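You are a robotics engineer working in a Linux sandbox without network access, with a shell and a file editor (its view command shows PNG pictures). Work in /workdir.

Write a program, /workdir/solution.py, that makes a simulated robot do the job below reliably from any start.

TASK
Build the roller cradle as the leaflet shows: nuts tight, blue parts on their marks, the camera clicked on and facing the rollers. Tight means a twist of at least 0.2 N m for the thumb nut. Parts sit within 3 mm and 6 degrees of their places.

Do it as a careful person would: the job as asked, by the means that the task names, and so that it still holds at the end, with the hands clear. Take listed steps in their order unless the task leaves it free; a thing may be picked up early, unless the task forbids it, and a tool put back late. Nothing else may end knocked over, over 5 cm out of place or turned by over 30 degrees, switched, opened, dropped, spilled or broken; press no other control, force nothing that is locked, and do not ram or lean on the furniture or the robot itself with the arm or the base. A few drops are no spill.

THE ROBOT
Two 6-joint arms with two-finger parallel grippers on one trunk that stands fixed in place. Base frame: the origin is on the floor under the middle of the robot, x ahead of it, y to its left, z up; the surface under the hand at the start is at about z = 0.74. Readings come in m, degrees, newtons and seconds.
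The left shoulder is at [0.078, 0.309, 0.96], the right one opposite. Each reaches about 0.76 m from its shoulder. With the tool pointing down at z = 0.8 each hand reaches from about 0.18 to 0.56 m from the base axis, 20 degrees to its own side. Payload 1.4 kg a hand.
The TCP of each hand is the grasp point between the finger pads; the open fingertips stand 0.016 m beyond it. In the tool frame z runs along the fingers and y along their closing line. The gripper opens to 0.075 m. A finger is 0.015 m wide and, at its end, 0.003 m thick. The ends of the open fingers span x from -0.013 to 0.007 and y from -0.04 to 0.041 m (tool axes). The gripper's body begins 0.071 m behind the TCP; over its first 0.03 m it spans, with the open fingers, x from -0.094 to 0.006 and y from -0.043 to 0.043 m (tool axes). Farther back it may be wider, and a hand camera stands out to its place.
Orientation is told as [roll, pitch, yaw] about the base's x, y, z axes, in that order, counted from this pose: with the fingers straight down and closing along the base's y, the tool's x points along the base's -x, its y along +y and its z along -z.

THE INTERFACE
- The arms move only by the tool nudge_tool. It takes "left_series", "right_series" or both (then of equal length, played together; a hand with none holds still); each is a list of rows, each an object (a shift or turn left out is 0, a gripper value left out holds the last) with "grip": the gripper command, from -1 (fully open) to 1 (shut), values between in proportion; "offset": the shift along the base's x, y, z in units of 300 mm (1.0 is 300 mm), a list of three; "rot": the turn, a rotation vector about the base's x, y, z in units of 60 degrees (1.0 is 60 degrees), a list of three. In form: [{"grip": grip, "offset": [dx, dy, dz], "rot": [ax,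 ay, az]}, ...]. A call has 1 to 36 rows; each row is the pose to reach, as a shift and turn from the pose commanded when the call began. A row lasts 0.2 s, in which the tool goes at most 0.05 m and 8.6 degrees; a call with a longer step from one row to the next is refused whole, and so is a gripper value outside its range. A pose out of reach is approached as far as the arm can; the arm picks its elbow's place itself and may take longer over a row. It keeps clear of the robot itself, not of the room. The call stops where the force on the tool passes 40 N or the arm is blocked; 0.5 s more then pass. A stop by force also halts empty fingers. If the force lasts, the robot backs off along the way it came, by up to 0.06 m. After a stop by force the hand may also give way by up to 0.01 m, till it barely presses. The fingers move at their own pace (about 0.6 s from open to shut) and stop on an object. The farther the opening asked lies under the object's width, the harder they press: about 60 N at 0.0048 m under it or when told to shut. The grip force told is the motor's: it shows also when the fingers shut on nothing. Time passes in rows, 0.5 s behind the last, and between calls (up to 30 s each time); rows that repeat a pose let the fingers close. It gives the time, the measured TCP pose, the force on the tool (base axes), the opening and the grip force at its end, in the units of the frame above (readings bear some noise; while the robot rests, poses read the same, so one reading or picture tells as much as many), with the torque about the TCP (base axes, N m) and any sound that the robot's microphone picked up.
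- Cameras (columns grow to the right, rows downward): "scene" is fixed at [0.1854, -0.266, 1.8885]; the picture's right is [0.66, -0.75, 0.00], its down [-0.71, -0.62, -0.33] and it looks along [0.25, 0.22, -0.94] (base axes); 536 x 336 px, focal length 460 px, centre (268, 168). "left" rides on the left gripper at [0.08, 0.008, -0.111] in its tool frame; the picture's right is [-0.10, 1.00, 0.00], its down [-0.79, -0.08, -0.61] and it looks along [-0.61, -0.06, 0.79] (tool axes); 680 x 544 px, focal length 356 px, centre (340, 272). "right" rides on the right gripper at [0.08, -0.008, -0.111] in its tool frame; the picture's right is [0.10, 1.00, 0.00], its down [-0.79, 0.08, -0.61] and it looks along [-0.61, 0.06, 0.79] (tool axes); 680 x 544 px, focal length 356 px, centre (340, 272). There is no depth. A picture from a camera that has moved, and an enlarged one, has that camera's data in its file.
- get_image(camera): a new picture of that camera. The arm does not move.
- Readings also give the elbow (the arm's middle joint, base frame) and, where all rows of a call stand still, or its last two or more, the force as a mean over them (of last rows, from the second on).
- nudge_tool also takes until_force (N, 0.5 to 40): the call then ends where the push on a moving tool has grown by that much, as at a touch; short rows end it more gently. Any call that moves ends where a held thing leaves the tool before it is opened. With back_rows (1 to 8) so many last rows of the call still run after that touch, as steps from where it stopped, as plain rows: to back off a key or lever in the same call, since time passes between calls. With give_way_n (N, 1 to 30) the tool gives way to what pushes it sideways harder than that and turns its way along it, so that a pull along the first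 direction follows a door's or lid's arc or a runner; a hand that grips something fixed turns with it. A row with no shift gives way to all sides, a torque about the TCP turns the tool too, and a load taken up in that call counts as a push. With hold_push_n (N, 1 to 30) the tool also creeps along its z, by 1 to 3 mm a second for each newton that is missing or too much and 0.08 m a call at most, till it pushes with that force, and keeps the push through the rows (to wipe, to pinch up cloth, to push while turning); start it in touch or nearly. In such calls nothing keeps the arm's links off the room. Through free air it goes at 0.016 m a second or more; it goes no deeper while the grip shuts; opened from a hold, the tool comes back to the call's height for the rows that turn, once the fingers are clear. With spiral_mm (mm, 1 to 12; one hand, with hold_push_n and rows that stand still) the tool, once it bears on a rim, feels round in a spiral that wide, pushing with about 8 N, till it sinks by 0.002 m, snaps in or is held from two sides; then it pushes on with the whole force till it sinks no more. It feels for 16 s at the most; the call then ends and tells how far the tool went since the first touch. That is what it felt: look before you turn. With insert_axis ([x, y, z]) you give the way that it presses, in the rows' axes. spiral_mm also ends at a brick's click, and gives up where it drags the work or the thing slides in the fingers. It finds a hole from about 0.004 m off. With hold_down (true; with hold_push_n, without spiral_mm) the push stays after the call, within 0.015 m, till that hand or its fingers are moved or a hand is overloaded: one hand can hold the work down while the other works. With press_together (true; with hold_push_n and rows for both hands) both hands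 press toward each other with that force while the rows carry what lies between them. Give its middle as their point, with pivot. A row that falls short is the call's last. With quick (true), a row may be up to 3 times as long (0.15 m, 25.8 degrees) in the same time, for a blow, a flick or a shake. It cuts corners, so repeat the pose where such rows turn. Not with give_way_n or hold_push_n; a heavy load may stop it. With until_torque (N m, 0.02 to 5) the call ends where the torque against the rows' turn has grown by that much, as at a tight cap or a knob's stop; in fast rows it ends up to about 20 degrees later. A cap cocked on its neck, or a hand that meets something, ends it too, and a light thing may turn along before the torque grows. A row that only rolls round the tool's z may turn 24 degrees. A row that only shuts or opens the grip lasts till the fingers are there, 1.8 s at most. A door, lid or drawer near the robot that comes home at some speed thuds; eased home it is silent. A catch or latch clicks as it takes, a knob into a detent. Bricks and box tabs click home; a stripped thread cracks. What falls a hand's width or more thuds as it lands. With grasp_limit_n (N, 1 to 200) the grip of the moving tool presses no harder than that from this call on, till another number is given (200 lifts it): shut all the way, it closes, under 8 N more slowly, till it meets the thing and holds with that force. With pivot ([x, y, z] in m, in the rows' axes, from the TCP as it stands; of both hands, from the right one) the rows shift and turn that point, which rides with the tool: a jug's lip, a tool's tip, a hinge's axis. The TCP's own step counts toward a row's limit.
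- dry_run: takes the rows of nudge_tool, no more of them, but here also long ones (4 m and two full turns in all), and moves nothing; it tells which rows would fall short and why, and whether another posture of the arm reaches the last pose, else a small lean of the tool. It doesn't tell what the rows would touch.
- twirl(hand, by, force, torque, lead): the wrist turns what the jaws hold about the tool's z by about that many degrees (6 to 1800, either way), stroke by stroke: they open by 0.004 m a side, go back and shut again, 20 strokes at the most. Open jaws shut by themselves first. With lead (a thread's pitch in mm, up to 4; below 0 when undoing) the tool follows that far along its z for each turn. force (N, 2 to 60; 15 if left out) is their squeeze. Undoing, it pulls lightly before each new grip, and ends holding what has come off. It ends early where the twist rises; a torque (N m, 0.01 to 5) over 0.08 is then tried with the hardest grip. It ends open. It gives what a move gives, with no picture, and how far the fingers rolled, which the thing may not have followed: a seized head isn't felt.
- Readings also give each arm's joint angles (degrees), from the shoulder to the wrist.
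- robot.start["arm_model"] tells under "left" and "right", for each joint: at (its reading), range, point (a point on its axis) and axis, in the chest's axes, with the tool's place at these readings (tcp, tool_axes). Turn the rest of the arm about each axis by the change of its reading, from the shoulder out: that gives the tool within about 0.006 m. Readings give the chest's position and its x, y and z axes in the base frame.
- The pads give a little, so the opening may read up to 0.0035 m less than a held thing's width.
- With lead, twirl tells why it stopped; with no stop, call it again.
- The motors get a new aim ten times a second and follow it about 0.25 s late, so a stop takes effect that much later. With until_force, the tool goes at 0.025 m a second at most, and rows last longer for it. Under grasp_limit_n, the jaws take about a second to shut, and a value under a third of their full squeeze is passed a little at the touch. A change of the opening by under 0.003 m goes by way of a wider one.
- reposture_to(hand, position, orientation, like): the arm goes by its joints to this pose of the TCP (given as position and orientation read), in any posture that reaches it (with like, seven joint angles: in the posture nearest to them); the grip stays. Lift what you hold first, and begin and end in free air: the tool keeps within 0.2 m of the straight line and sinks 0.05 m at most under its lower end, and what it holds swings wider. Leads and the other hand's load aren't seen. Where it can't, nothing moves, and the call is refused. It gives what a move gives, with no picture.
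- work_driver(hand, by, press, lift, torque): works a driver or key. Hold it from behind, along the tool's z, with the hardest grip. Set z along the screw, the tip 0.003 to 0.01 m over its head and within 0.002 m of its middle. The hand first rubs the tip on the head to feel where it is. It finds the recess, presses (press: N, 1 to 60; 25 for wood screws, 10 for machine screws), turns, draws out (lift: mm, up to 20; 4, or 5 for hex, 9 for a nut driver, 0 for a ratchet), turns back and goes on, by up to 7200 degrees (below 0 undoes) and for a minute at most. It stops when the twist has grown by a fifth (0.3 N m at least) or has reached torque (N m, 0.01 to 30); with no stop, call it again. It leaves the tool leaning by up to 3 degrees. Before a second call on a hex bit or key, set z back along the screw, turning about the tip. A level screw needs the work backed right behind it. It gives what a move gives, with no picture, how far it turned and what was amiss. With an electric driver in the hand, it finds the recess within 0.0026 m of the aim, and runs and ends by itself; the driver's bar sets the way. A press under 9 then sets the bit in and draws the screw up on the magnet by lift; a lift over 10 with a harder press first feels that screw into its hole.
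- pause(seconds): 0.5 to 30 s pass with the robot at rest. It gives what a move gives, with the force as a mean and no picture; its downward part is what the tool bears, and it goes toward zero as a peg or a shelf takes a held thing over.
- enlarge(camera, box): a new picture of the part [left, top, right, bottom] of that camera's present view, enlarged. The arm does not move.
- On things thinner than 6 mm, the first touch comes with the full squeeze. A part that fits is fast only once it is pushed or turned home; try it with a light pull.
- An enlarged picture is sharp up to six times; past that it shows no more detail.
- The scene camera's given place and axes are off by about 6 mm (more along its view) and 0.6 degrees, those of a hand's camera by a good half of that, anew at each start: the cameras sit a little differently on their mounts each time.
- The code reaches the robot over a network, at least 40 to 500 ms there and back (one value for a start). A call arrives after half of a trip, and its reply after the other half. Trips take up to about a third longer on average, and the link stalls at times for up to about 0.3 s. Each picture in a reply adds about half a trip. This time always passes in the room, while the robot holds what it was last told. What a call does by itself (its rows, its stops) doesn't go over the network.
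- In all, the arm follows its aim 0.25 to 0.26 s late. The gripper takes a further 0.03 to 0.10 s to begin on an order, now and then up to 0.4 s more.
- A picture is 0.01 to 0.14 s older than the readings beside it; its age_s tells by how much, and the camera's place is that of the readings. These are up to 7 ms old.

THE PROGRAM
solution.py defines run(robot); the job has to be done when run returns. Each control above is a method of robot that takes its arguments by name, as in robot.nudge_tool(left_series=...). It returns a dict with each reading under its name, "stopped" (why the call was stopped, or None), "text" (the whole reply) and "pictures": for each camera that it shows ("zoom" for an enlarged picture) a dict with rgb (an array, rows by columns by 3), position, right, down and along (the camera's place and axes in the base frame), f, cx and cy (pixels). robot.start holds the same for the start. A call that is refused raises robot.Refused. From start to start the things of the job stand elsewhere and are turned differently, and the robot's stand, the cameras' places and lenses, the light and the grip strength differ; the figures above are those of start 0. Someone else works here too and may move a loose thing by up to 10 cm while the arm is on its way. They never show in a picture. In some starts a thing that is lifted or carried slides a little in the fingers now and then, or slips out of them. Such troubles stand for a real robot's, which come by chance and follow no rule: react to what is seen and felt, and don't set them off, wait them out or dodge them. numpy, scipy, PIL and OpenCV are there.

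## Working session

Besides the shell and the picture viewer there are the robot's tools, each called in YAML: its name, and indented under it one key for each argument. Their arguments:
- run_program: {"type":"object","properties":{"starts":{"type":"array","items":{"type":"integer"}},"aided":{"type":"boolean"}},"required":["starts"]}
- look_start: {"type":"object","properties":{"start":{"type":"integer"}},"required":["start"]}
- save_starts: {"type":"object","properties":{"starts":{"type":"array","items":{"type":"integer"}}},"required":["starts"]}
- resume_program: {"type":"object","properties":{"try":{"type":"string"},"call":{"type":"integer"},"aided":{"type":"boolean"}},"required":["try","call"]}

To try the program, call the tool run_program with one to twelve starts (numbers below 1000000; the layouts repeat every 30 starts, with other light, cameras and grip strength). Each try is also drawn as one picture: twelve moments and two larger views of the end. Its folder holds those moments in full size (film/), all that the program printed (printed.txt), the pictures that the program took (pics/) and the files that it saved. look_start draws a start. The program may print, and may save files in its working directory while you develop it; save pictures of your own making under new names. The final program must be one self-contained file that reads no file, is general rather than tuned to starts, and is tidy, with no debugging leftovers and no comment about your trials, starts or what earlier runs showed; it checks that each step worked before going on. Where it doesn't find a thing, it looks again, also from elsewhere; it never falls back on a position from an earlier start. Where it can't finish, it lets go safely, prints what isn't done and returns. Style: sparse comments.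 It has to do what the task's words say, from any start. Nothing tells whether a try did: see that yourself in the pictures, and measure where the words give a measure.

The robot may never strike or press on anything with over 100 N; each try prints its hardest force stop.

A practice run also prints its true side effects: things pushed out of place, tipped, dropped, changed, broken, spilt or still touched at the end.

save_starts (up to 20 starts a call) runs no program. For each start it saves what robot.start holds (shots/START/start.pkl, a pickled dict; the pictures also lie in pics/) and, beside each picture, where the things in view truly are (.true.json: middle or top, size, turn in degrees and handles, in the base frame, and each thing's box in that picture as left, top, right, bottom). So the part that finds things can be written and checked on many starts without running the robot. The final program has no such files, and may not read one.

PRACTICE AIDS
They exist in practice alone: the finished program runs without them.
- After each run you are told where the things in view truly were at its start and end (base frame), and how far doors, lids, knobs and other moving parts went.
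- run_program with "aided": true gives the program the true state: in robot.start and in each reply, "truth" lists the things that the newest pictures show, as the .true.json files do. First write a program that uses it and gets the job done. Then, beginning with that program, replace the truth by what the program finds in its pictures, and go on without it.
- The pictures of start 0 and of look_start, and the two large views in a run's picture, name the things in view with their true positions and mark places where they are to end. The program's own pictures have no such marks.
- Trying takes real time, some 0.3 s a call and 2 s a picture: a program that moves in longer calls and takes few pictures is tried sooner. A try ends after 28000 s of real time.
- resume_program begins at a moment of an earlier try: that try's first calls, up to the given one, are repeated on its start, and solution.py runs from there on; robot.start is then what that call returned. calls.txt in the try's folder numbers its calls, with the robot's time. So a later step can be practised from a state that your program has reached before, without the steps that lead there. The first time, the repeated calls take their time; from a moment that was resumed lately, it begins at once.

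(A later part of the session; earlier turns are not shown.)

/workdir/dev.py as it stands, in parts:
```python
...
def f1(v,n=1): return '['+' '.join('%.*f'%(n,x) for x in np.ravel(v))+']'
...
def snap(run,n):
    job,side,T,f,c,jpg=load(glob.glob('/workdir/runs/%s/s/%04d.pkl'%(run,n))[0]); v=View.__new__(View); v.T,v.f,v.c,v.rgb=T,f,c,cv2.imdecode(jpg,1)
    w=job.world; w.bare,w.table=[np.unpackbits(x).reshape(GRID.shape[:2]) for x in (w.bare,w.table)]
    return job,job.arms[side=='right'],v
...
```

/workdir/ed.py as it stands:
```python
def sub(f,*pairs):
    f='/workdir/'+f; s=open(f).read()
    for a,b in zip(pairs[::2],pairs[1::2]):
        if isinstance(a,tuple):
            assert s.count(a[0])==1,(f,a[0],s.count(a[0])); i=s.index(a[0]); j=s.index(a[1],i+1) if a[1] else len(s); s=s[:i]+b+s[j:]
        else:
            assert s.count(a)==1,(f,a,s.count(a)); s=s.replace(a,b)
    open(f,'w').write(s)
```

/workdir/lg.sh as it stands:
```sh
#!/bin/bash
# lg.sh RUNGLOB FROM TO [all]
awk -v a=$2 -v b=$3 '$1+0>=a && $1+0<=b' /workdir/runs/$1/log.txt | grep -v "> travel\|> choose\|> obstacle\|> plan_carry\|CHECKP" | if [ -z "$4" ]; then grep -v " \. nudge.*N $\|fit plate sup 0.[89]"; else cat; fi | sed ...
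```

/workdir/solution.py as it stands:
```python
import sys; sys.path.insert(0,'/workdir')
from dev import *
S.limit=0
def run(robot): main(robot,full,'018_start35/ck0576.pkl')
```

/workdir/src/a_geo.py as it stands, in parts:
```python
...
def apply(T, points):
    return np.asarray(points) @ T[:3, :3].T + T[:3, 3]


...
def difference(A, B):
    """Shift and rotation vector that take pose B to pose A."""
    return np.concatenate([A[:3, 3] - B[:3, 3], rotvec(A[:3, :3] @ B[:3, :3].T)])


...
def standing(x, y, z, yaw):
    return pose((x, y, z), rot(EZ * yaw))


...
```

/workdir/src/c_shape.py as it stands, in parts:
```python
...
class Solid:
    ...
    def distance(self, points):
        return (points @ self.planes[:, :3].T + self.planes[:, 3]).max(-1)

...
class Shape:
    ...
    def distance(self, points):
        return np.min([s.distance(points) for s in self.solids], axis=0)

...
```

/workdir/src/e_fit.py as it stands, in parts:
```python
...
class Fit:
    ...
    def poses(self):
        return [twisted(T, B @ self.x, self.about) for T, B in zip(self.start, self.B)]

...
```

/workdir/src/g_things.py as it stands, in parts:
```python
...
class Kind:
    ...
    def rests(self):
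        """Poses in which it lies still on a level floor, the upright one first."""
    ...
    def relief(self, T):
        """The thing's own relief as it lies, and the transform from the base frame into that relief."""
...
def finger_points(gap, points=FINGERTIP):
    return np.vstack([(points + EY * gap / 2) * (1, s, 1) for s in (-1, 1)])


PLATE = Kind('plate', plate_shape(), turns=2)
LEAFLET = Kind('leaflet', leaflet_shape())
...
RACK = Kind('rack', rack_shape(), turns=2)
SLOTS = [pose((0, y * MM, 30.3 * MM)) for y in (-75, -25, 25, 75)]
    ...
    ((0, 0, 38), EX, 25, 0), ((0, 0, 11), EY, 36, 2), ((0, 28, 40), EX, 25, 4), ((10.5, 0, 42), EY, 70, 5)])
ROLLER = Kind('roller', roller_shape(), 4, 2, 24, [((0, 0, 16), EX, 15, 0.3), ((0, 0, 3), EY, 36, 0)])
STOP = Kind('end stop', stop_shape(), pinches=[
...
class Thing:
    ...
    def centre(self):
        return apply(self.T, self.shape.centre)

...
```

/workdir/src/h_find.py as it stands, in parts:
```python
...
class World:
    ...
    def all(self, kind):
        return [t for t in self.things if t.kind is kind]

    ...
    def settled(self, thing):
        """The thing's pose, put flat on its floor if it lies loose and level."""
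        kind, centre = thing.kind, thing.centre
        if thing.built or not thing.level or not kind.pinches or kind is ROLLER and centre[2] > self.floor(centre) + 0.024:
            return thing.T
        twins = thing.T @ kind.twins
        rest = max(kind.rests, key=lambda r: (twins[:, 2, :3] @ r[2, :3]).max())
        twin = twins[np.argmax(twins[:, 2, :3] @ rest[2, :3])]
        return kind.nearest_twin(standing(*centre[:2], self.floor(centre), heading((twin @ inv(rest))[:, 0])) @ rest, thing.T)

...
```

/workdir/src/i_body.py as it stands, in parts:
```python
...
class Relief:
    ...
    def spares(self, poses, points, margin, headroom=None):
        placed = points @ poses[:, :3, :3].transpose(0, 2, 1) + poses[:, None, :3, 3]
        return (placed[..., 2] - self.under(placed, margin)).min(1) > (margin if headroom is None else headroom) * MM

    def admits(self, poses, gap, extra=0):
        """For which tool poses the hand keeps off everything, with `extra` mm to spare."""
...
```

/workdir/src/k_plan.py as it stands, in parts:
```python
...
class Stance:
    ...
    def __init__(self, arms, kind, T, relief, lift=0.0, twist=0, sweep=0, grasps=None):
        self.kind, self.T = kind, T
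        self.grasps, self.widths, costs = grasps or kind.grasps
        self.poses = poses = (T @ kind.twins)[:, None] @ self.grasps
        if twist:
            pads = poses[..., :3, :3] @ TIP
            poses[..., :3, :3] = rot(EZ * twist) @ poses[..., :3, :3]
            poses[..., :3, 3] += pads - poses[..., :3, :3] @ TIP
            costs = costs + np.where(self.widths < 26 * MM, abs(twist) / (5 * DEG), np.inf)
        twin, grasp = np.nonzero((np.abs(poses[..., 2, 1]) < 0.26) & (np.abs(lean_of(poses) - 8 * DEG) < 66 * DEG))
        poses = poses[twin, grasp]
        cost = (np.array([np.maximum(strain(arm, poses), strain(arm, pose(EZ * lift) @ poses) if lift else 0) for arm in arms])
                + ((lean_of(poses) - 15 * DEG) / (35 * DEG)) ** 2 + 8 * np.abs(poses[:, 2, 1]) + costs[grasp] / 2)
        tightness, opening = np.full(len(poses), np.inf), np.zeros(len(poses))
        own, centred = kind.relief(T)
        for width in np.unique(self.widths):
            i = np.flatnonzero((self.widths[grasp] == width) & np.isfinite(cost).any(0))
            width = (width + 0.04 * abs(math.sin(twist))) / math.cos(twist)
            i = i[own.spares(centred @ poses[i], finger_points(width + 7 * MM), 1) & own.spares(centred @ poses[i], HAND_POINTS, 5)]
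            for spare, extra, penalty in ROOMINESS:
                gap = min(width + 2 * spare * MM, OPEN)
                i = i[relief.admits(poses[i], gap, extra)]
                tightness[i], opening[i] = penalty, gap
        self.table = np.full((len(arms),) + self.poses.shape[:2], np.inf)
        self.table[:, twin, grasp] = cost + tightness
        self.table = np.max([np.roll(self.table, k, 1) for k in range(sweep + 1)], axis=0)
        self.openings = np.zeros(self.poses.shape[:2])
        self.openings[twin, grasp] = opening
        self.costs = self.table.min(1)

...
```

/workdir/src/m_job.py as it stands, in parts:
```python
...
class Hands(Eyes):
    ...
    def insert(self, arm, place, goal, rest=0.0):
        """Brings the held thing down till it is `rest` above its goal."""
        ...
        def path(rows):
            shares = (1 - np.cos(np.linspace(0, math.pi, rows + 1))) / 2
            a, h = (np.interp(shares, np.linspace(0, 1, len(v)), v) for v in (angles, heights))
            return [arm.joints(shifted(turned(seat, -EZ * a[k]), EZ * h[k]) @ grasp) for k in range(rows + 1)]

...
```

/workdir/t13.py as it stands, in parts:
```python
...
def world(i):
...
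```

resume_program:
  try: "018_start35"
  call: 576

```text
start 35: the program ran to its end; ended at 1271 s after 189 calls; force stops 0; side effects: none; picture: runs/019_start35/film.png
truly, at the start (base frame, m): cradle bracket middle [0.573, 0.245, 0.76], turned -80.0 degrees; cradle bracket middle [0.522, 0.515, 0.76], turned -29.0 degrees; cradle bracket middle [0.47, -0.218, 0.76], turned -26.0 degrees; cradle bracket middle [0.29, -0.253, 0.76], turned 159.0 degrees; cradle rail middle [0.236, 0.073, 0.75], turned 61.0 degrees; roller saddle middle [0.414, 0.487, 0.767], turned -103.0 degrees; roller middle [0.44, -0.334, 0.77], turned -76.0 degrees; roller middle [0.489, -0.322, 0.77], turned -76.0 degrees; roller saddle middle [0.377, 0.206, 0.767], turned -177.0 degrees; roller middle [0.537, -0.31, 0.77], turned -76.0 degrees; roller middle [0.586, -0.298, 0.77], turned -76.0 degrees; end stop middle [0.226, 0.248, 0.79], turned -173.0 degrees; camera post middle [0.347, -0.417, 0.788], turned 179.0 degrees; thumb nut middle [0.455, 0.276, 0.766], turned 41.0 degrees; thumb nut middle [0.418, 0.356, 0.778], turned -170.0 degrees; thumb nut middle [0.57, 0.404, 0.766], turned -51.0 degrees
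truly, at the end (base frame, m): cradle bracket middle [0.431, -0.095, 0.772], turned -90.0 degrees; cradle bracket middle [0.431, 0.095, 0.772], turned -90.0 degrees; cradle bracket middle [0.369, -0.095, 0.772], turned 90.0 degrees; cradle bracket middle [0.369, 0.095, 0.772], turned 90.0 degrees; cradle rail middle [0.4, 0.0, 0.762], turned 90.0 degrees; roller saddle middle [0.4, -0.04, 0.78], turned -89.0 degrees; roller middle [0.377, 0.042, 0.802], turned -89.0 degrees; roller middle [0.423, 0.041, 0.802], turned -90.0 degrees; roller saddle middle [0.4, 0.042, 0.78], turned -90.0 degrees; roller middle [0.376, -0.042, 0.802], turned -89.0 degrees; roller middle [0.586, -0.297, 0.77], turned -76.0 degrees; end stop middle [0.226, 0.248, 0.79], turned -173.0 degrees; camera post middle [0.347, -0.417, 0.788], turned 179.0 degrees; thumb nut middle [0.436, -0.108, 0.783], turned -51.0 degrees; thumb nut middle [0.364, -0.108, 0.783], turned 117.0 degrees; thumb nut middle [0.436, 0.108, 0.783], turned 14.0 degrees
f len(S.troubles)>S.limit: raise Enough()
                                ^^^^^^^^^^^^^^
dev.Enough
['765 the roller is not gripped'] calls 765 pics 44 t 1271 real 335 cpu 16
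```

```bash
cd /workdir; W=140 ./lg.sh '019_start35' 588 680 | grep -v "fit \(stop\|post\|camera\|board\)" | head -100; echo ...;  W=150 ./lg.sh '019_start35' 740 770 all | tail -42
```

```text
 590 1043.5 fit rail sup 0.90 seen 130 d [-0.1 0.2 -0.4 -0.1 -0.6 -0.3] x2 0
 590 1043.5 > seat left <at rail [0 0]>
 591 1048.5 > insert_rail left <at rail [0 0]>
 591 1048.5 > align left 0.043 1
 592 1048.5 fit rail sup 0.88 seen 130 d [-0.1 0.0 -0.2 0.0 -0.0 -0.0] x2 0
 595 1053.0 settle 3 [-1.2 0.1 -11.1 -0.0 18.2 -0.3] -> [0.0 0.3 -0.7 0.1 0.5 -0.4] 
 596 1053.0 fit rail sup 0.95 seen 128 d [0.4 -0.0 0.9 -0.8 0.2 0.4] x2 0
 601 1058.6 settle 5 [-1.3 0.7 -1.0 0.9 0.4 -0.8] -> [0.3 -1.2 -0.4 -0.2 -0.3 -0.4] 
 602 1058.6 fit rail sup 0.90 seen 126 d [0.1 -0.0 0.0 -0.0 -0.1 0.0] x2 0
 602 1058.6 > press left
 603 1060.8 < press -0.002283 
 603 1060.8 > press left
 604 1062.0 < press -0.0008414 
 604 1062.0 > press left
 605 1064.4 < press -0.006418 
 605 1064.4 > press left
 606 1066.8 < press -0.006184 
 607 1066.8 fit rail sup 0.87 seen 126 d [0.1 0.0 -0.4 0.6 -0.4 -0.1] x2 0
 607 1066.8 > press left
 608 1068.7 < press 0.001767 
 608 1068.7 > align left 0.015 1
 609 1068.7 fit rail sup 0.91 seen 163 d [0.1 -0.0 0.3 -0.5 -0.4 0.1] x2 0
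 611 1071.3 settle 2 [-0.1 -2.4 -4.9 0.2 0.1 -0.4] -> [-0.5 0.2 0.2 0.1 -0.2 -0.2] 
 612 1071.3 fit rail sup 0.88 seen 160 d [0.1 0.0 0.2 0.6 -0.5 -0.1] x2 0
 612 1071.3 > press left
 613 1073.8 < press -0.000971 
 613 1073.8 > let_go left 0.036
 617 1077.9 fit rail sup 0.95 seen 147 d [-0.7 -0.3 0.3 0.2 -0.1 0.1] x2 0
 617 1077.9 < build cpu 4
 617 1077.9 BUILT <at rail [0 0]> [0.3 -0.6 0.3 0.1 0.2 0.1]
 617 1077.9 > build <at saddle [-42 0]>
 617 1077.9 < choose <saddle [369 207 767]> 
 617 1077.9 < plan_carry <carry left 1.2 w25 o41 lean 15 to [392 43 752]> 
 617 1077.9 > pick <saddle [369 207 767]> <carry left 1.2 w25 o41 lean 15 to [392 43 752]>
 619 1082.9 fit saddle sup 0.93 seen 105 d [0.2 -0.5 0.5 0.1 0.1 -0.1] x2 0
 620 1084.5 settle 0 [1.0 -0.4 -2.3 -0.0 -0.2 -0.6] -> [1.0 -0.4 -2.3 -0.0 -0.2 -0.6] 
 622 1086.3 fit saddle sup 0.92 seen 139 d [-0.1 0.2 -0.0 -0.1 0.0 0.2] x2 0
 623 1087.9 settle 1 [1.8 -0.8 -1.3 -0.2 -0.7 -0.3] -> [-0.6 -0.2 -0.0 0.1 0.2 -0.5] 
 626 1090.7 fit saddle sup 0.93 seen 117 d [-0.2 0.3 0.4 0.0 0.3 -0.4] x2 0
 626 1090.7 > seat left <at saddle [-42 0]>
 627 1096.8 > insert left <at saddle [-42 0]> 0
 627 1096.8 > align left 0.0215
 628 1096.8 fit saddle sup 0.91 seen 117 d [-0.1 0.0 -0.0 0.0 0.1 0.0] x2 0
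 629 1098.4 settle 1 [0.5 -0.9 -13.7 0.1 -0.3 -0.7] -> [0.2 -0.4 -0.1 0.2 -0.3 -0.6] 
 630 1098.4 fit saddle sup 0.92 seen 117 d [-0.0 -0.0 -0.0 -0.0 0.0 -0.0] x2 0
 631 1099.7 settle 1 [0.6 -0.1 -5.1 0.2 -0.4 -0.5] -> [-0.6 0.0 1.1 0.1 -0.4 -0.5] 
 631 1099.7 > press left
 632 1102.0 < press 0.000114 
 632 1102.0 > let_go left 0.035
 636 1106.2 fit saddle sup 0.93 seen 130 d [-0.4 0.7 0.7 0.1 0.3 0.5] x2 1
 636 1106.2 BUILT <at saddle [-42 0]> [-0.7 -0.6 0.7 -0.3 0.1 0.5]
 636 1106.2 > build <at saddle [42 0]>
 636 1106.2 < choose <saddle [406 490 767]> 
 636 1106.2 < plan_carry <carry left 1.2 w25 o41 lean 15 to [392 -41 752]> 
 636 1106.2 > pick <saddle [406 490 767]> <carry left 1.2 w25 o41 lean 15 to [392 -41 752]>
 638 1110.6 fit saddle sup 0.93 seen 106 d [0.0 -0.8 0.9 0.2 0.2 0.1] x2 1
 640 1113.2 settle 1 [-0.3 0.4 -2.6 -0.0 0.0 -0.4] -> [-0.3 1.1 0.9 0.3 -0.2 -0.5] 
 642 1115.1 fit saddle sup 0.94 seen 140 d [-0.1 -0.4 0.6 0.2 0.0 -0.0] x2 1
 643 1116.4 settle 1 [1.3 0.8 0.3 0.3 -0.6 -0.5] -> [-0.2 0.6 0.2 0.3 -0.2 -0.3] 
 646 1119.3 fit saddle sup 0.92 seen 140 d [-0.3 -0.0 0.1 0.3 0.0 -0.2] x2 0
 646 1119.3 > seat left <at saddle [42 0]>
 647 1124.7 > insert left <at saddle [42 0]> 0
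 647 1124.7 > align left 0.0215
 648 1124.7 fit saddle sup 0.94 seen 133 d [-0.1 0.0 0.1 -0.0 -0.0 -0.0] x2 0
 650 1127.4 settle 2 [-0.7 -0.4 -15.9 0.6 -0.1 -0.8] -> [-0.2 -0.3 -0.1 0.3 -0.2 -0.5] 
 651 1127.4 fit saddle sup 0.95 seen 140 d [0.0 -0.0 -0.1 -0.0 -0.0 0.0] x2 0
 655 1132.0 settle 4 [-0.4 -0.8 -0.1 0.4 -0.2 -0.5] -> [0.4 0.0 0.2 0.4 -0.4 -0.2] 
 656 1132.0 fit saddle sup 0.94 seen 140 d [-0.1 -0.0 0.1 -0.0 0.1 0.0] x2 0
 657 1133.3 settle 1 [0.8 0.5 -0.4 0.5 -0.4 -0.2] -> [-0.5 0.2 0.0 0.4 -0.2 -0.4] 
 658 1133.3 fit saddle sup 0.93 seen 140 d [0.0 -0.0 0.0 -0.0 -0.0 0.0] x2 0
 659 1134.7 settle 1 [0.0 0.2 -4.5 0.4 -0.3 -0.3] -> [-0.1 -0.0 0.2 0.2 -0.4 -0.1] 
 659 1134.7 > press left
 660 1136.9 < press 0.0001108 
 660 1136.9 > let_go left 0.035
 664 1141.0 fit saddle sup 0.94 seen 157 d [-0.3 1.3 0.9 -0.1 0.4 0.6] x2 1
 664 1141.0 BUILT <at saddle [42 0]> [-1.3 -0.5 0.9 -0.4 -0.1 0.6]
 664 1141.0 > build <at roller [0 23]>
 664 1141.0 < choose <roller [432 -334 770]> 
 664 1141.0 < plan_carry <carry right 0.4 w15 o31 lean 11 to [369 43 802]> 
 664 1141.0 > pick <roller [432 -334 770]> <carry right 0.4 w15 o31 lean 11 to [369 43 802]>
 666 1149.7 . repos r 0 [97.7 -525.0 1029.2] F [0 0 -0] Tz 0.01 gap 39.2 0N 
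 668 1153.7 fit roller sup 0.86 seen 51 d [-0.2 0.6 0.4 -0.1 -0.0 0.1] x2 0
 668 1153.7 fit roller sup 0.91 seen 30 d [-0.8 0.2 -0.2 0.1 0.0 0.1] x2 0
 668 1153.7 fit roller sup 0.87 seen 29 d [-1.9 0.1 0.0 -0.0 -0.0 -0.1] x2 0
 668 1153.7 fit roller sup 0.86 seen 41 d [0.0 1.2 0.0 -0.0 -0.0 -0.1] x2 0
 670 1156.3 settle 1 [0.7 0.7 -3.1 0.0 -0.0 0.2] -> [1.1 0.2 0.2 0.1 -0.2 -0.0] 
 672 1157.7 fit roller sup 0.94 seen 68 d [0.1 0.5 -0.3 -0.1 -0.1 -0.4] x2 0
 675 1161.1 settle 3 [1.2 0.6 -2.7 -0.1 -0.1 -0.3] -> [0.0 -1.0 -0.1 -0.1 -0.1 -0.1] 
 678 1163.9 fit roller sup 0.92 seen 60 d [0.2 -0.2 -0.4 -0.4 0.1 -0.1] x2 0
 678 1163.9 > seat right <at roller [0 23]>
 679 1168.6 > insert right <at roller [0 23]> 0
 679 1168.6 > align right 0.0254
 680 1168.6 fit roller sup 0.87 seen 60 d [0.1 0.1 -0.1 0.1 -0.2 0.4] x2 0
...
 740 1242.2 fit plate sup 0.90 seen 111 d [-0.6 0.4 0.0 -0.1 -0.0 0.1] x2 9
 740 1242.2 fit roller sup 0.89 seen 59 d [0.0 0.0 -0.0 0.2 -0.2 -0.1] x2 0
 741 1243.5 . nudge r 2 [371.8 -31.5 851.7] F [2 2 1] Tz -0.01 gap 13.8 58N 
 742 1244.5 . nudge r 2 [370.0 -32.9 850.8] F [2 3 0] Tz -0.01 gap 13.8 58N 
 743 1245.6 . nudge r 2 [370.2 -32.5 850.7] F [2 2 -1] Tz -0.01 gap 13.8 58N 
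 743 1245.6 settle 3 [-0.4 0.3 -4.2 -0.3 0.7 0.2] -> [0.2 0.5 -0.6 -0.1 0.1 0.1] 
 744 1247.4 . nudge r 6 [369.1 -33.3 840.2] F [2 2 -1] Tz -0.04 gap 13.8 58N 
 745 1248.4 . nudge r 2 [369.0 -31.6 834.6] F [-2 -0 -0] Tz 0.00 gap 13.8 58N 
 746 1249.4 . nudge r 2 [370.7 -31.1 834.6] F [-0 0 0] Tz 0.03 gap 13.8 58N 
 746 1249.4 settle 2 [1.4 1.4 -5.5 0.1 -0.3 0.1] -> [-0.4 -0.6 0.2 -0.0 -0.0 -0.1] 
 746 1249.4 > press right
 747 1250.9 . nudge r 4 [368.9 -33.1 829.1] F [-1 -1 1] Tz -0.02 gap 13.8 58N 
 747 1250.9 < press -1.763e-05 
 747 1250.9 > let_go right 0.031
 748 1251.7 . nudge r 1 [368.9 -32.9 829.7] F [0 1 -1] Tz -0.05 gap 13.8 58N 
 749 1252.8 . nudge r 1 [368.7 -32.8 829.5] F [0 1 0] Tz 0.01 gap 30.8 0N 
 750 1254.6 . nudge r 6 [368.4 -32.8 856.5] F [2 1 1] Tz 0.06 gap 30.8 0N 
 751 1254.6 fit plate sup 0.95 seen 201 d [-0.5 0.2 -0.0 0.0 -0.1 0.0] x2 15
 751 1254.6 fit roller sup 0.88 seen 75 d [-1.7 -0.7 0.8 0.1 2.6 0.2] x2 2
 751 1254.6 BUILT <at roller [0 23]> [0.9 -0.8 0.8 -3.8 0.1 0.1]
 751 1254.6 > build <at roller [0 -23]>
 751 1254.6 < choose <roller [574 -298 772]> 
 751 1254.6 < plan_carry <carry right 0.5 w15 o31 lean 21 to [414 -39 802]> 
 751 1254.6 > pick <roller [574 -298 772]> <carry right 0.5 w15 o31 lean 21 to [414 -39 802]>
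 752 1258.5 . nudge r 13 [580.4 -299.9 837.4] F [2 1 0] Tz 0.00 gap 30.8 0N 
 753 1258.5 fit roller sup 0.83 seen 52 d [1.7 1.6 -0.6 -0.1 -0.0 1.5] x2 1
 754 1260.0 . nudge r 3 [578.7 -299.4 818.0] F [3 -1 0] Tz 0.01 gap 30.8 0N 
 755 1261.2 . nudge r 3 [580.2 -299.9 814.5] F [2 -0 1] Tz -0.04 gap 30.8 0N 
 755 1261.2 settle 1 [2.6 -0.1 -5.9 0.2 0.1 0.3] -> [1.1 0.3 -2.2 0.1 0.4 0.2] 
 756 1262.7 . nudge r 4 [580.3 -299.4 801.9] F [4 0 -1] Tz 0.02 gap 30.8 0N 
 757 1262.7 fit roller sup 0.90 seen 66 d [2.1 0.8 -1.2 -0.1 0.0 -0.2] x2 2
 758 1264.2 . nudge r 3 [584.4 -300.8 801.0] F [2 -0 -0] Tz -0.04 gap 30.8 0N 
 759 1265.2 . nudge r 2 [583.2 -299.1 795.0] F [2 -1 -0] Tz 0.01 gap 30.8 0N 
 760 1266.2 . nudge r 2 [582.7 -297.8 793.1] F [-0 -0 2] Tz 0.06 gap 30.8 0N 
 761 1267.2 . nudge r 2 [583.1 -299.4 795.6] F [6 0 -1] Tz 0.01 gap 30.8 0N 
 762 1268.2 . nudge r 2 [581.8 -298.3 794.6] F [-1 -0 0] Tz 0.01 gap 30.8 0N 
 763 1269.3 . nudge r 2 [582.2 -298.4 796.1] F [0 0 -0] Tz 0.00 gap 30.8 0N 
 763 1269.3 settle 6 [3.1 0.7 -5.5 0.0 0.0 -0.1] -> [1.1 -0.1 0.3 -0.2 -0.1 -0.0] 
 764 1270.3 . nudge r 1 [582.1 -298.6 796.0] F [-2 0 -1] Tz -0.06 gap 24.3 58N 
 765 1271.4 . nudge r 1 [582.1 -298.5 796.0] F [-3 -0 -0] Tz 0.01 gap 31.3 0N 
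 765 1271.4 TROUBLE the roller is not gripped
 765 1271.4 Traceback (most recent call last):
```

```bash
cd /workdir && python3 - <<'E'
from ed import sub
sub('src/h_find.py',"""        if thing.built or not thing.level or not kind.pinches or kind is ROLLER and centre[2] > self.floor(centre) + 0.024:
            return thing.T
""","""        if thing.built or not thing.level or kind is PLATE:
            return thing.T
        floor = self.floor(centre) if kind.pinches else TABLE_Z
        if kind is ROLLER and any(RACK.shape.outer.distance(apply(inv(t.T), centre)) < 0.004 for t in self.all(RACK)):
            floor += SLOTS[0][2, 3] - ROLLER.rests[0][2, 3]
""","standing(*centre[:2], self.floor(centre), heading","standing(*centre[:2], floor, heading")
sub('src/g_things.py',"((0, 0, 16), EX, 15, 0.3)","((0, 0, 17.5), EX, 15, 0.3)")
sub('src/k_plan.py',"                i = i[relief.admits(poses[i], gap, extra)]\n","                i = i[relief.admits(poses[i], gap, extra) & relief.spares(poses[i], finger_points(width), 1, 1.5 + 0.4 * extra)]\n")
E
python3 - <<'E'
import os; os.chdir('/workdir')
import sys; sys.path.insert(0,'.')
from dev import *
print(ROLLER.rests[0],LEAFLET.rests[0],RACK.rests[0])
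job,arm,v=snap('019_start35',751)
for t in job.world.things: print(t.kind.name,f1(difference(job.world.settled(t),t.T)/UNITS))
E
sed -i 's#018_start35/ck0576#019_start35/ck0751#; s/S.limit=0/S.limit=0/' solution.py
```

```text
[[ 1.      0.      0.     -0.    ]
 [ 0.      1.      0.     -0.    ]
 [ 0.      0.      1.      0.0179]
 [ 0.      0.      0.      1.    ]] [[ 1.     0.     0.    -0.076]
 [ 0.     1.     0.    -0.   ]
 [ 0.     0.     1.     0.   ]
 [ 0.     0.     0.     1.   ]] [[ 1.  0.  0. -0.]
 [ 0.  1.  0. -0.]
 [ 0.  0.  1.  0.]
 [ 0.  0.  0.  1.]]
plate [0.0 0.0 0.0 0.0 0.0 0.0]
leaflet [-0.2 -0.2 3.7 -0.1 0.1 -0.0]
board [0.1 -0.2 0.3 -0.8 -0.6 -0.0]
rack [-0.1 -0.0 0.1 -0.1 0.3 -0.0]
roller [0.0 0.0 -1.4 -0.1 0.7 -0.0]
roller [0.0 0.0 0.0 0.0 0.0 0.0]
roller [0.0 0.0 0.0 0.0 0.0 0.0]
roller [0.0 0.0 0.0 0.0 0.0 0.0]
saddle [0.0 0.0 0.0 0.0 0.0 0.0]
saddle [0.0 0.0 0.0 0.0 0.0 0.0]
end stop [-0.1 -0.1 -0.2 -0.1 0.1 -0.0]
camera post [-0.2 0.2 0.1 0.2 0.2 0.0]
rail [0.0 0.0 0.0 0.0 0.0 0.0]
thumb nut [0.0 0.0 0.0 0.0 0.0 0.0]
thumb nut [0.0 0.0 0.0 0.0 0.0 0.0]
thumb nut [0.0 0.0 0.0 0.0 0.0 0.0]
camera [0.1 0.0 -0.3 0.1 -0.2 -0.0]
bracket [0.0 0.0 0.0 0.0 0.0 0.0]
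bracket [0.0 0.0 0.0 0.0 0.0 0.0]
bracket [0.0 0.0 0.0 0.0 0.0 0.0]
bracket [0.0 0.0 0.0 0.0 0.0 0.0]
thumb nut [0.0 0.0 0.0 0.0 0.0 0.0]
```

resume_program:
  try: "019_start35"
  call: 751

```text
start 35: the program ran to its end; ended at 1459 s after 171 calls; force stops 0; side effects: vc camera is still touched; picture: runs/020_start35/film.png
truly, at the start (base frame, m): cradle bracket middle [0.573, 0.245, 0.76], turned -80.0 degrees; cradle bracket middle [0.522, 0.515, 0.76], turned -29.0 degrees; cradle bracket middle [0.47, -0.218, 0.76], turned -26.0 degrees; cradle bracket middle [0.29, -0.253, 0.76], turned 159.0 degrees; cradle rail middle [0.236, 0.073, 0.75], turned 61.0 degrees; roller saddle middle [0.414, 0.487, 0.767], turned -103.0 degrees; roller middle [0.44, -0.334, 0.77], turned -76.0 degrees; roller middle [0.489, -0.322, 0.77], turned -76.0 degrees; roller saddle middle [0.377, 0.206, 0.767], turned -177.0 degrees; roller middle [0.537, -0.31, 0.77], turned -76.0 degrees; roller middle [0.586, -0.298, 0.77], turned -76.0 degrees; end stop middle [0.226, 0.248, 0.79], turned -173.0 degrees; camera post middle [0.347, -0.417, 0.788], turned 179.0 degrees; thumb nut middle [0.455, 0.276, 0.766], turned 41.0 degrees; thumb nut middle [0.418, 0.356, 0.778], turned -170.0 degrees; thumb nut middle [0.57, 0.404, 0.766], turned -51.0 degrees
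truly, at the end (base frame, m): cradle bracket middle [0.431, -0.095, 0.772], turned -90.0 degrees; cradle bracket middle [0.431, 0.095, 0.772], turned -90.0 degrees; cradle bracket middle [0.369, -0.095, 0.772], turned 90.0 degrees; cradle bracket middle [0.369, 0.095, 0.772], turned 90.0 degrees; cradle rail middle [0.4, 0.0, 0.762], turned 90.0 degrees; roller saddle middle [0.399, -0.04, 0.78], turned -90.0 degrees; roller middle [0.377, 0.042, 0.802], turned -89.0 degrees; roller middle [0.422, 0.041, 0.802], turned -90.0 degrees; roller saddle middle [0.4, 0.042, 0.78], turned -90.0 degrees; roller middle [0.376, -0.041, 0.802], turned -90.0 degrees; roller middle [0.422, -0.041, 0.802], turned -90.0 degrees; end stop middle [0.399, 0.139, 0.803], turned -90.0 degrees; camera post middle [0.399, -0.143, 0.801], turned -90.0 degrees; thumb nut middle [0.436, -0.108, 0.783], turned -51.0 degrees; thumb nut middle [0.364, -0.108, 0.783], turned 117.0 degrees; thumb nut middle [0.436, 0.108, 0.783], turned 14.0 degrees
f len(S.troubles)>S.limit: raise Enough()
                                ^^^^^^^^^^^^^^
dev.Enough
['922 the camera does not click'] calls 922 pics 39 t 1459 real 295 cpu 10
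```

```bash
cd /workdir; grep BUILT runs/020_start35/log.txt; n=$(grep "BUILT <at camera post" runs/020_start35/log.txt | awk '{print $1}'); W=140 ./lg.sh '020_start35' $((n-22)) 905 | head -70; W=150 ./lg.sh '020_start35' 906 930 all
```

```text
 796 1304.2 BUILT <at roller [0 -23]> [0.6 -0.8 0.9 -0.6 -0.5 0.1]
 820 1341.2 BUILT <at end stop [-138 0]> [-1.4 -0.6 0.8 0.2 0.1 0.3]
 849 1383.5 BUILT <at camera post [138 0]> [1.5 -0.5 0.7 0.0 0.1 -0.1]
    if not p.thing: job.build(step[i:]); log('BUILT',show(p),f1(difference(inv(job.plate.T)@p.thing.T,inv(job.plate.T)@p.kind.nearest_twin(p.goal(job.plate),p.thing.T))/UNITS)); checkpoint()
 827 1355.1 fit post sup 0.94 seen 147 d [0.2 -0.3 -0.1 0.1 0.1 -0.1] x2 0
 828 1356.6 settle 1 [2.1 -0.2 -0.7 -0.2 -0.4 0.1] -> [0.1 0.7 0.7 -0.2 -0.1 0.0] 
 831 1359.5 fit post sup 0.92 seen 120 d [-0.4 -0.2 0.1 -0.4 -0.0 0.2] x2 0
 831 1359.5 > seat right <at camera post [138 0]>
 832 1364.4 > insert right <at camera post [138 0]> 0
 832 1364.4 > align right 0.0215
 833 1364.4 fit post sup 0.90 seen 111 d [0.0 0.0 -0.1 -0.1 0.1 -0.1] x2 0
 836 1368.1 settle 3 [-0.8 1.7 -12.8 0.1 0.2 0.4] -> [0.4 -0.2 0.4 -0.1 -0.3 -0.0] 
 837 1368.1 fit post sup 0.91 seen 114 d [-0.0 -0.1 0.1 0.1 0.0 0.1] x2 0
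 840 1371.8 settle 3 [0.1 0.2 -4.9 -0.2 -0.3 -0.1] -> [-1.7 -1.0 -2.9 -0.2 0.2 -0.1] FAIL
 840 1371.8 > press right
 841 1374.2 < press 0.01861 
 842 1375.5 > align right 0.0215
 843 1375.5 fit post sup 0.89 seen 116 d [-0.0 0.0 -0.1 -0.0 0.1 -0.1] x2 0
 844 1377.0 settle 1 [-0.6 -0.1 -5.0 -0.3 0.1 0.2] -> [0.6 -0.3 -0.3 -0.2 -0.4 0.0] 
 844 1377.0 > press right
 845 1379.2 < press -0.0004205 
 845 1379.2 > let_go right 0.0338
 849 1383.5 fit post sup 0.91 seen 134 d [-0.5 -1.6 0.8 0.1 -0.0 -0.1] x2 2
 849 1383.5 BUILT <at camera post [138 0]> [1.5 -0.5 0.7 0.0 0.1 -0.1]
 849 1383.5 > build <at camera [0 0]>
 849 1383.5 < choose <camera [204 -279 755]> 
 849 1383.5 < plan_carry <carry right 1.7 w44 o60 lean -10 to [392 -139 841]> 
 849 1383.5 > pick <camera [204 -279 755]> <carry right 1.7 w44 o60 lean -10 to [392 -139 841]>
 851 1389.1 fit camera sup 0.97 seen 67 d [0.7 -0.5 -0.9 0.0 -0.1 -0.2] x2 1
 853 1391.7 settle 1 [3.2 -0.4 -1.3 0.2 -0.3 -0.2] -> [0.2 0.2 1.0 0.1 -0.3 -0.0] 
 855 1393.4 fit camera sup 0.88 seen 80 d [-0.0 -0.6 -0.4 0.0 -0.1 0.1] x2 0
 863 1402.0 settle 8 [3.1 -0.1 -1.3 0.2 -0.6 -0.0] -> [0.4 -0.2 -0.1 0.0 -0.0 -0.1] 
 866 1405.5 fit camera sup 0.94 seen 67 d [-0.1 0.1 -0.2 0.8 -0.1 0.3] x2 0
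 866 1405.5 > seat right <at camera [0 0]>
 867 1409.7 > insert right <at camera [0 0]> 0.004
 867 1409.7 > align right 0.01
 868 1409.7 fit camera sup 0.94 seen 67 d [0.0 -0.1 -0.1 -0.0 -0.1 0.1] x2 0
 871 1413.3 settle 3 [-1.4 2.6 -13.1 0.5 0.3 -0.2] -> [-0.2 0.0 0.2 0.3 -0.1 -0.0] 
 872 1413.3 fit camera sup 0.95 seen 67 d [-0.0 -0.1 -0.1 0.1 0.1 0.0] x2 0
 873 1414.6 settle 1 [0.7 -0.2 -4.9 0.4 0.2 0.1] -> [0.2 0.3 -0.6 0.2 -0.2 0.1] 
 873 1414.6 > press right
 874 1415.8 < press -0.002955 
 875 1417.1 > align right 0.01
 876 1417.1 fit camera sup 0.95 seen 67 d [0.0 0.0 0.0 -0.0 -0.1 -0.1] x2 0
 877 1418.7 settle 1 [4.0 1.5 0.7 1.0 -0.7 0.2] -> [0.5 0.4 0.1 0.4 0.1 -0.1] 
 878 1418.7 fit camera sup 0.95 seen 67 d [-0.0 -0.0 -0.0 0.0 -0.0 0.1] x2 0
 879 1420.0 settle 1 [1.0 -0.4 0.1 0.6 0.2 -0.2] -> [0.5 -0.4 -0.0 -0.0 0.1 -0.0] 
 880 1420.0 fit camera sup 0.94 seen 67 d [-0.0 -0.0 -0.0 -0.0 0.1 -0.1] x2 0
 882 1422.3 settle 2 [0.4 -0.6 -5.1 0.3 -0.0 -0.1] -> [0.6 -0.2 0.9 0.1 -0.1 -0.0] 
 882 1422.3 > press right
 883 1423.6 < press -0.002702 
 884 1424.8 > align right 0.01
 885 1424.8 fit camera sup 0.93 seen 67 d [0.0 0.0 0.1 -0.0 -0.2 0.0] x2 0
 888 1428.3 settle 3 [2.5 1.9 2.3 1.7 -1.9 -0.1] -> [-0.4 -0.6 0.1 0.0 0.0 -0.3] 
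 889 1428.3 fit camera sup 0.94 seen 67 d [-0.0 -0.0 -0.1 0.0 0.2 -0.0] x2 0
 890 1429.7 settle 1 [0.3 -0.7 0.4 -0.1 0.1 -0.5] -> [0.2 0.2 0.3 0.1 0.1 -0.0] 
 891 1429.7 fit camera sup 0.95 seen 67 d [-0.0 0.0 0.0 0.1 0.1 -0.0] x2 0
 894 1433.0 settle 3 [0.5 0.3 -4.6 -0.3 0.2 -0.2] -> [0.0 0.9 -0.2 0.0 -0.1 -0.0] 
 894 1433.0 > press right
 895 1434.3 < press -0.002285 
 896 1435.5 > align right 0.01
 897 1435.5 fit camera sup 0.95 seen 67 d [0.1 0.0 0.1 -0.0 -0.3 0.0] x2 0
 900 1439.3 settle 3 [2.9 4.2 1.1 0.8 -0.8 0.1] -> [0.1 -0.1 -0.6 -0.1 0.0 -0.1] 
 901 1439.3 fit camera sup 0.94 seen 67 d [-0.0 -0.1 -0.1 0.0 0.2 -0.0] x2 0
 902 1440.7 settle 1 [0.4 -0.5 -5.8 0.1 0.3 -0.5] -> [0.1 0.4 0.8 0.3 -0.2 -0.0] 
 902 1440.7 > press right
 903 1441.9 < press -0.003649 
 904 1443.1 > align right 0.01
 905 1443.1 fit camera sup 0.93 seen 67 d [0.0 0.0 0.0 -0.1 -0.2 0.1] x2 0
 906 1444.6 . nudge r 3 [402.2 -139.1 879.5] F [-1 0 0] Tz 0.00 gap 43.2 58N 
 906 1444.6 settle 1 [3.7 1.6 1.5 0.7 -0.7 0.4] -> [-0.5 -0.2 0.9 0.2 0.3 0.0] 
 907 1444.6 fit plate sup 0.93 seen 80 d [0.0 -0.4 -0.1 -0.0 0.0 -0.0] x2 5
 907 1444.6 fit camera sup 0.95 seen 67 d [-0.0 0.0 0.0 -0.1 0.2 -0.0] x2 0
 908 1445.9 . nudge r 2 [402.6 -139.8 879.9] F [0 1 0] Tz -0.02 gap 43.2 58N 
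 909 1447.0 . nudge r 2 [402.0 -140.3 879.8] F [-0 -1 0] Tz 0.02 gap 43.2 58N 
 909 1447.0 settle 2 [-0.1 -0.9 0.4 0.4 0.3 -0.3] -> [0.2 0.0 -0.0 0.2 0.0 -0.0] 
 910 1447.0 fit plate sup 0.89 seen 84 d [-0.6 1.2 -0.0 0.1 0.0 0.1] x2 40
 910 1447.0 fit camera sup 0.93 seen 67 d [0.0 -0.0 -0.0 0.1 -0.1 0.0] x2 0
 911 1448.3 . nudge r 2 [400.7 -139.5 878.1] F [-1 0 -2] Tz -0.01 gap 43.2 58N 
 912 1449.3 . nudge r 2 [401.3 -139.2 878.8] F [1 0 0] Tz 0.00 gap 43.2 58N 
 913 1450.3 . nudge r 2 [401.1 -138.8 879.9] F [1 1 -0] Tz 0.02 gap 43.2 58N 
 913 1450.3 settle 3 [-0.5 1.4 -0.1 0.1 0.1 0.6] -> [0.3 -0.2 -0.2 -0.4 0.0 0.1] 
 914 1450.3 fit plate sup 0.93 seen 85 d [-0.0 -0.3 0.1 -0.0 0.0 -0.0] x2 2
 914 1450.3 fit camera sup 0.94 seen 67 d [-0.0 0.0 -0.0 0.0 0.1 -0.0] x2 0
 915 1451.6 . nudge r 2 [401.3 -138.7 873.6] F [2 0 -1] Tz -0.02 gap 43.2 58N 
 915 1451.6 settle 1 [0.4 -0.5 -5.2 -0.6 -0.1 0.0] -> [0.2 0.2 1.2 0.1 -0.5 0.1] 
 915 1451.6 > press right
 916 1452.9 . nudge r 3 [401.2 -141.0 868.7] F [1 -1 2] Tz -0.02 gap 43.2 58N heard: snap
 916 1452.9 < press -0.004739 
 916 1452.9 > click right
 917 1453.9 . nudge r 2 [401.4 -141.9 867.7] F [2 0 6] Tz -0.02 gap 43.2 58N 
 918 1454.9 . nudge r 2 [400.9 -142.7 866.7] F [2 0 9] Tz -0.06 gap 43.2 58N 
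 919 1456.0 . nudge r 2 [400.1 -143.5 865.9] F [2 1 12] Tz -0.05 gap 43.2 58N 
 920 1457.0 . nudge r 2 [399.5 -143.4 865.0] F [1 0 17] Tz -0.02 gap 43.2 58N 
 921 1458.0 . nudge r 2 [398.6 -143.7 863.7] F [-0 1 20] Tz -0.03 gap 43.2 58N 
 922 1459.0 . nudge r 2 [396.3 -143.6 861.3] F [2 0 23] Tz 0.02 gap 43.2 58N 
 922 1459.0 TROUBLE the camera does not click
 922 1459.0 Traceback (most recent call last):
```

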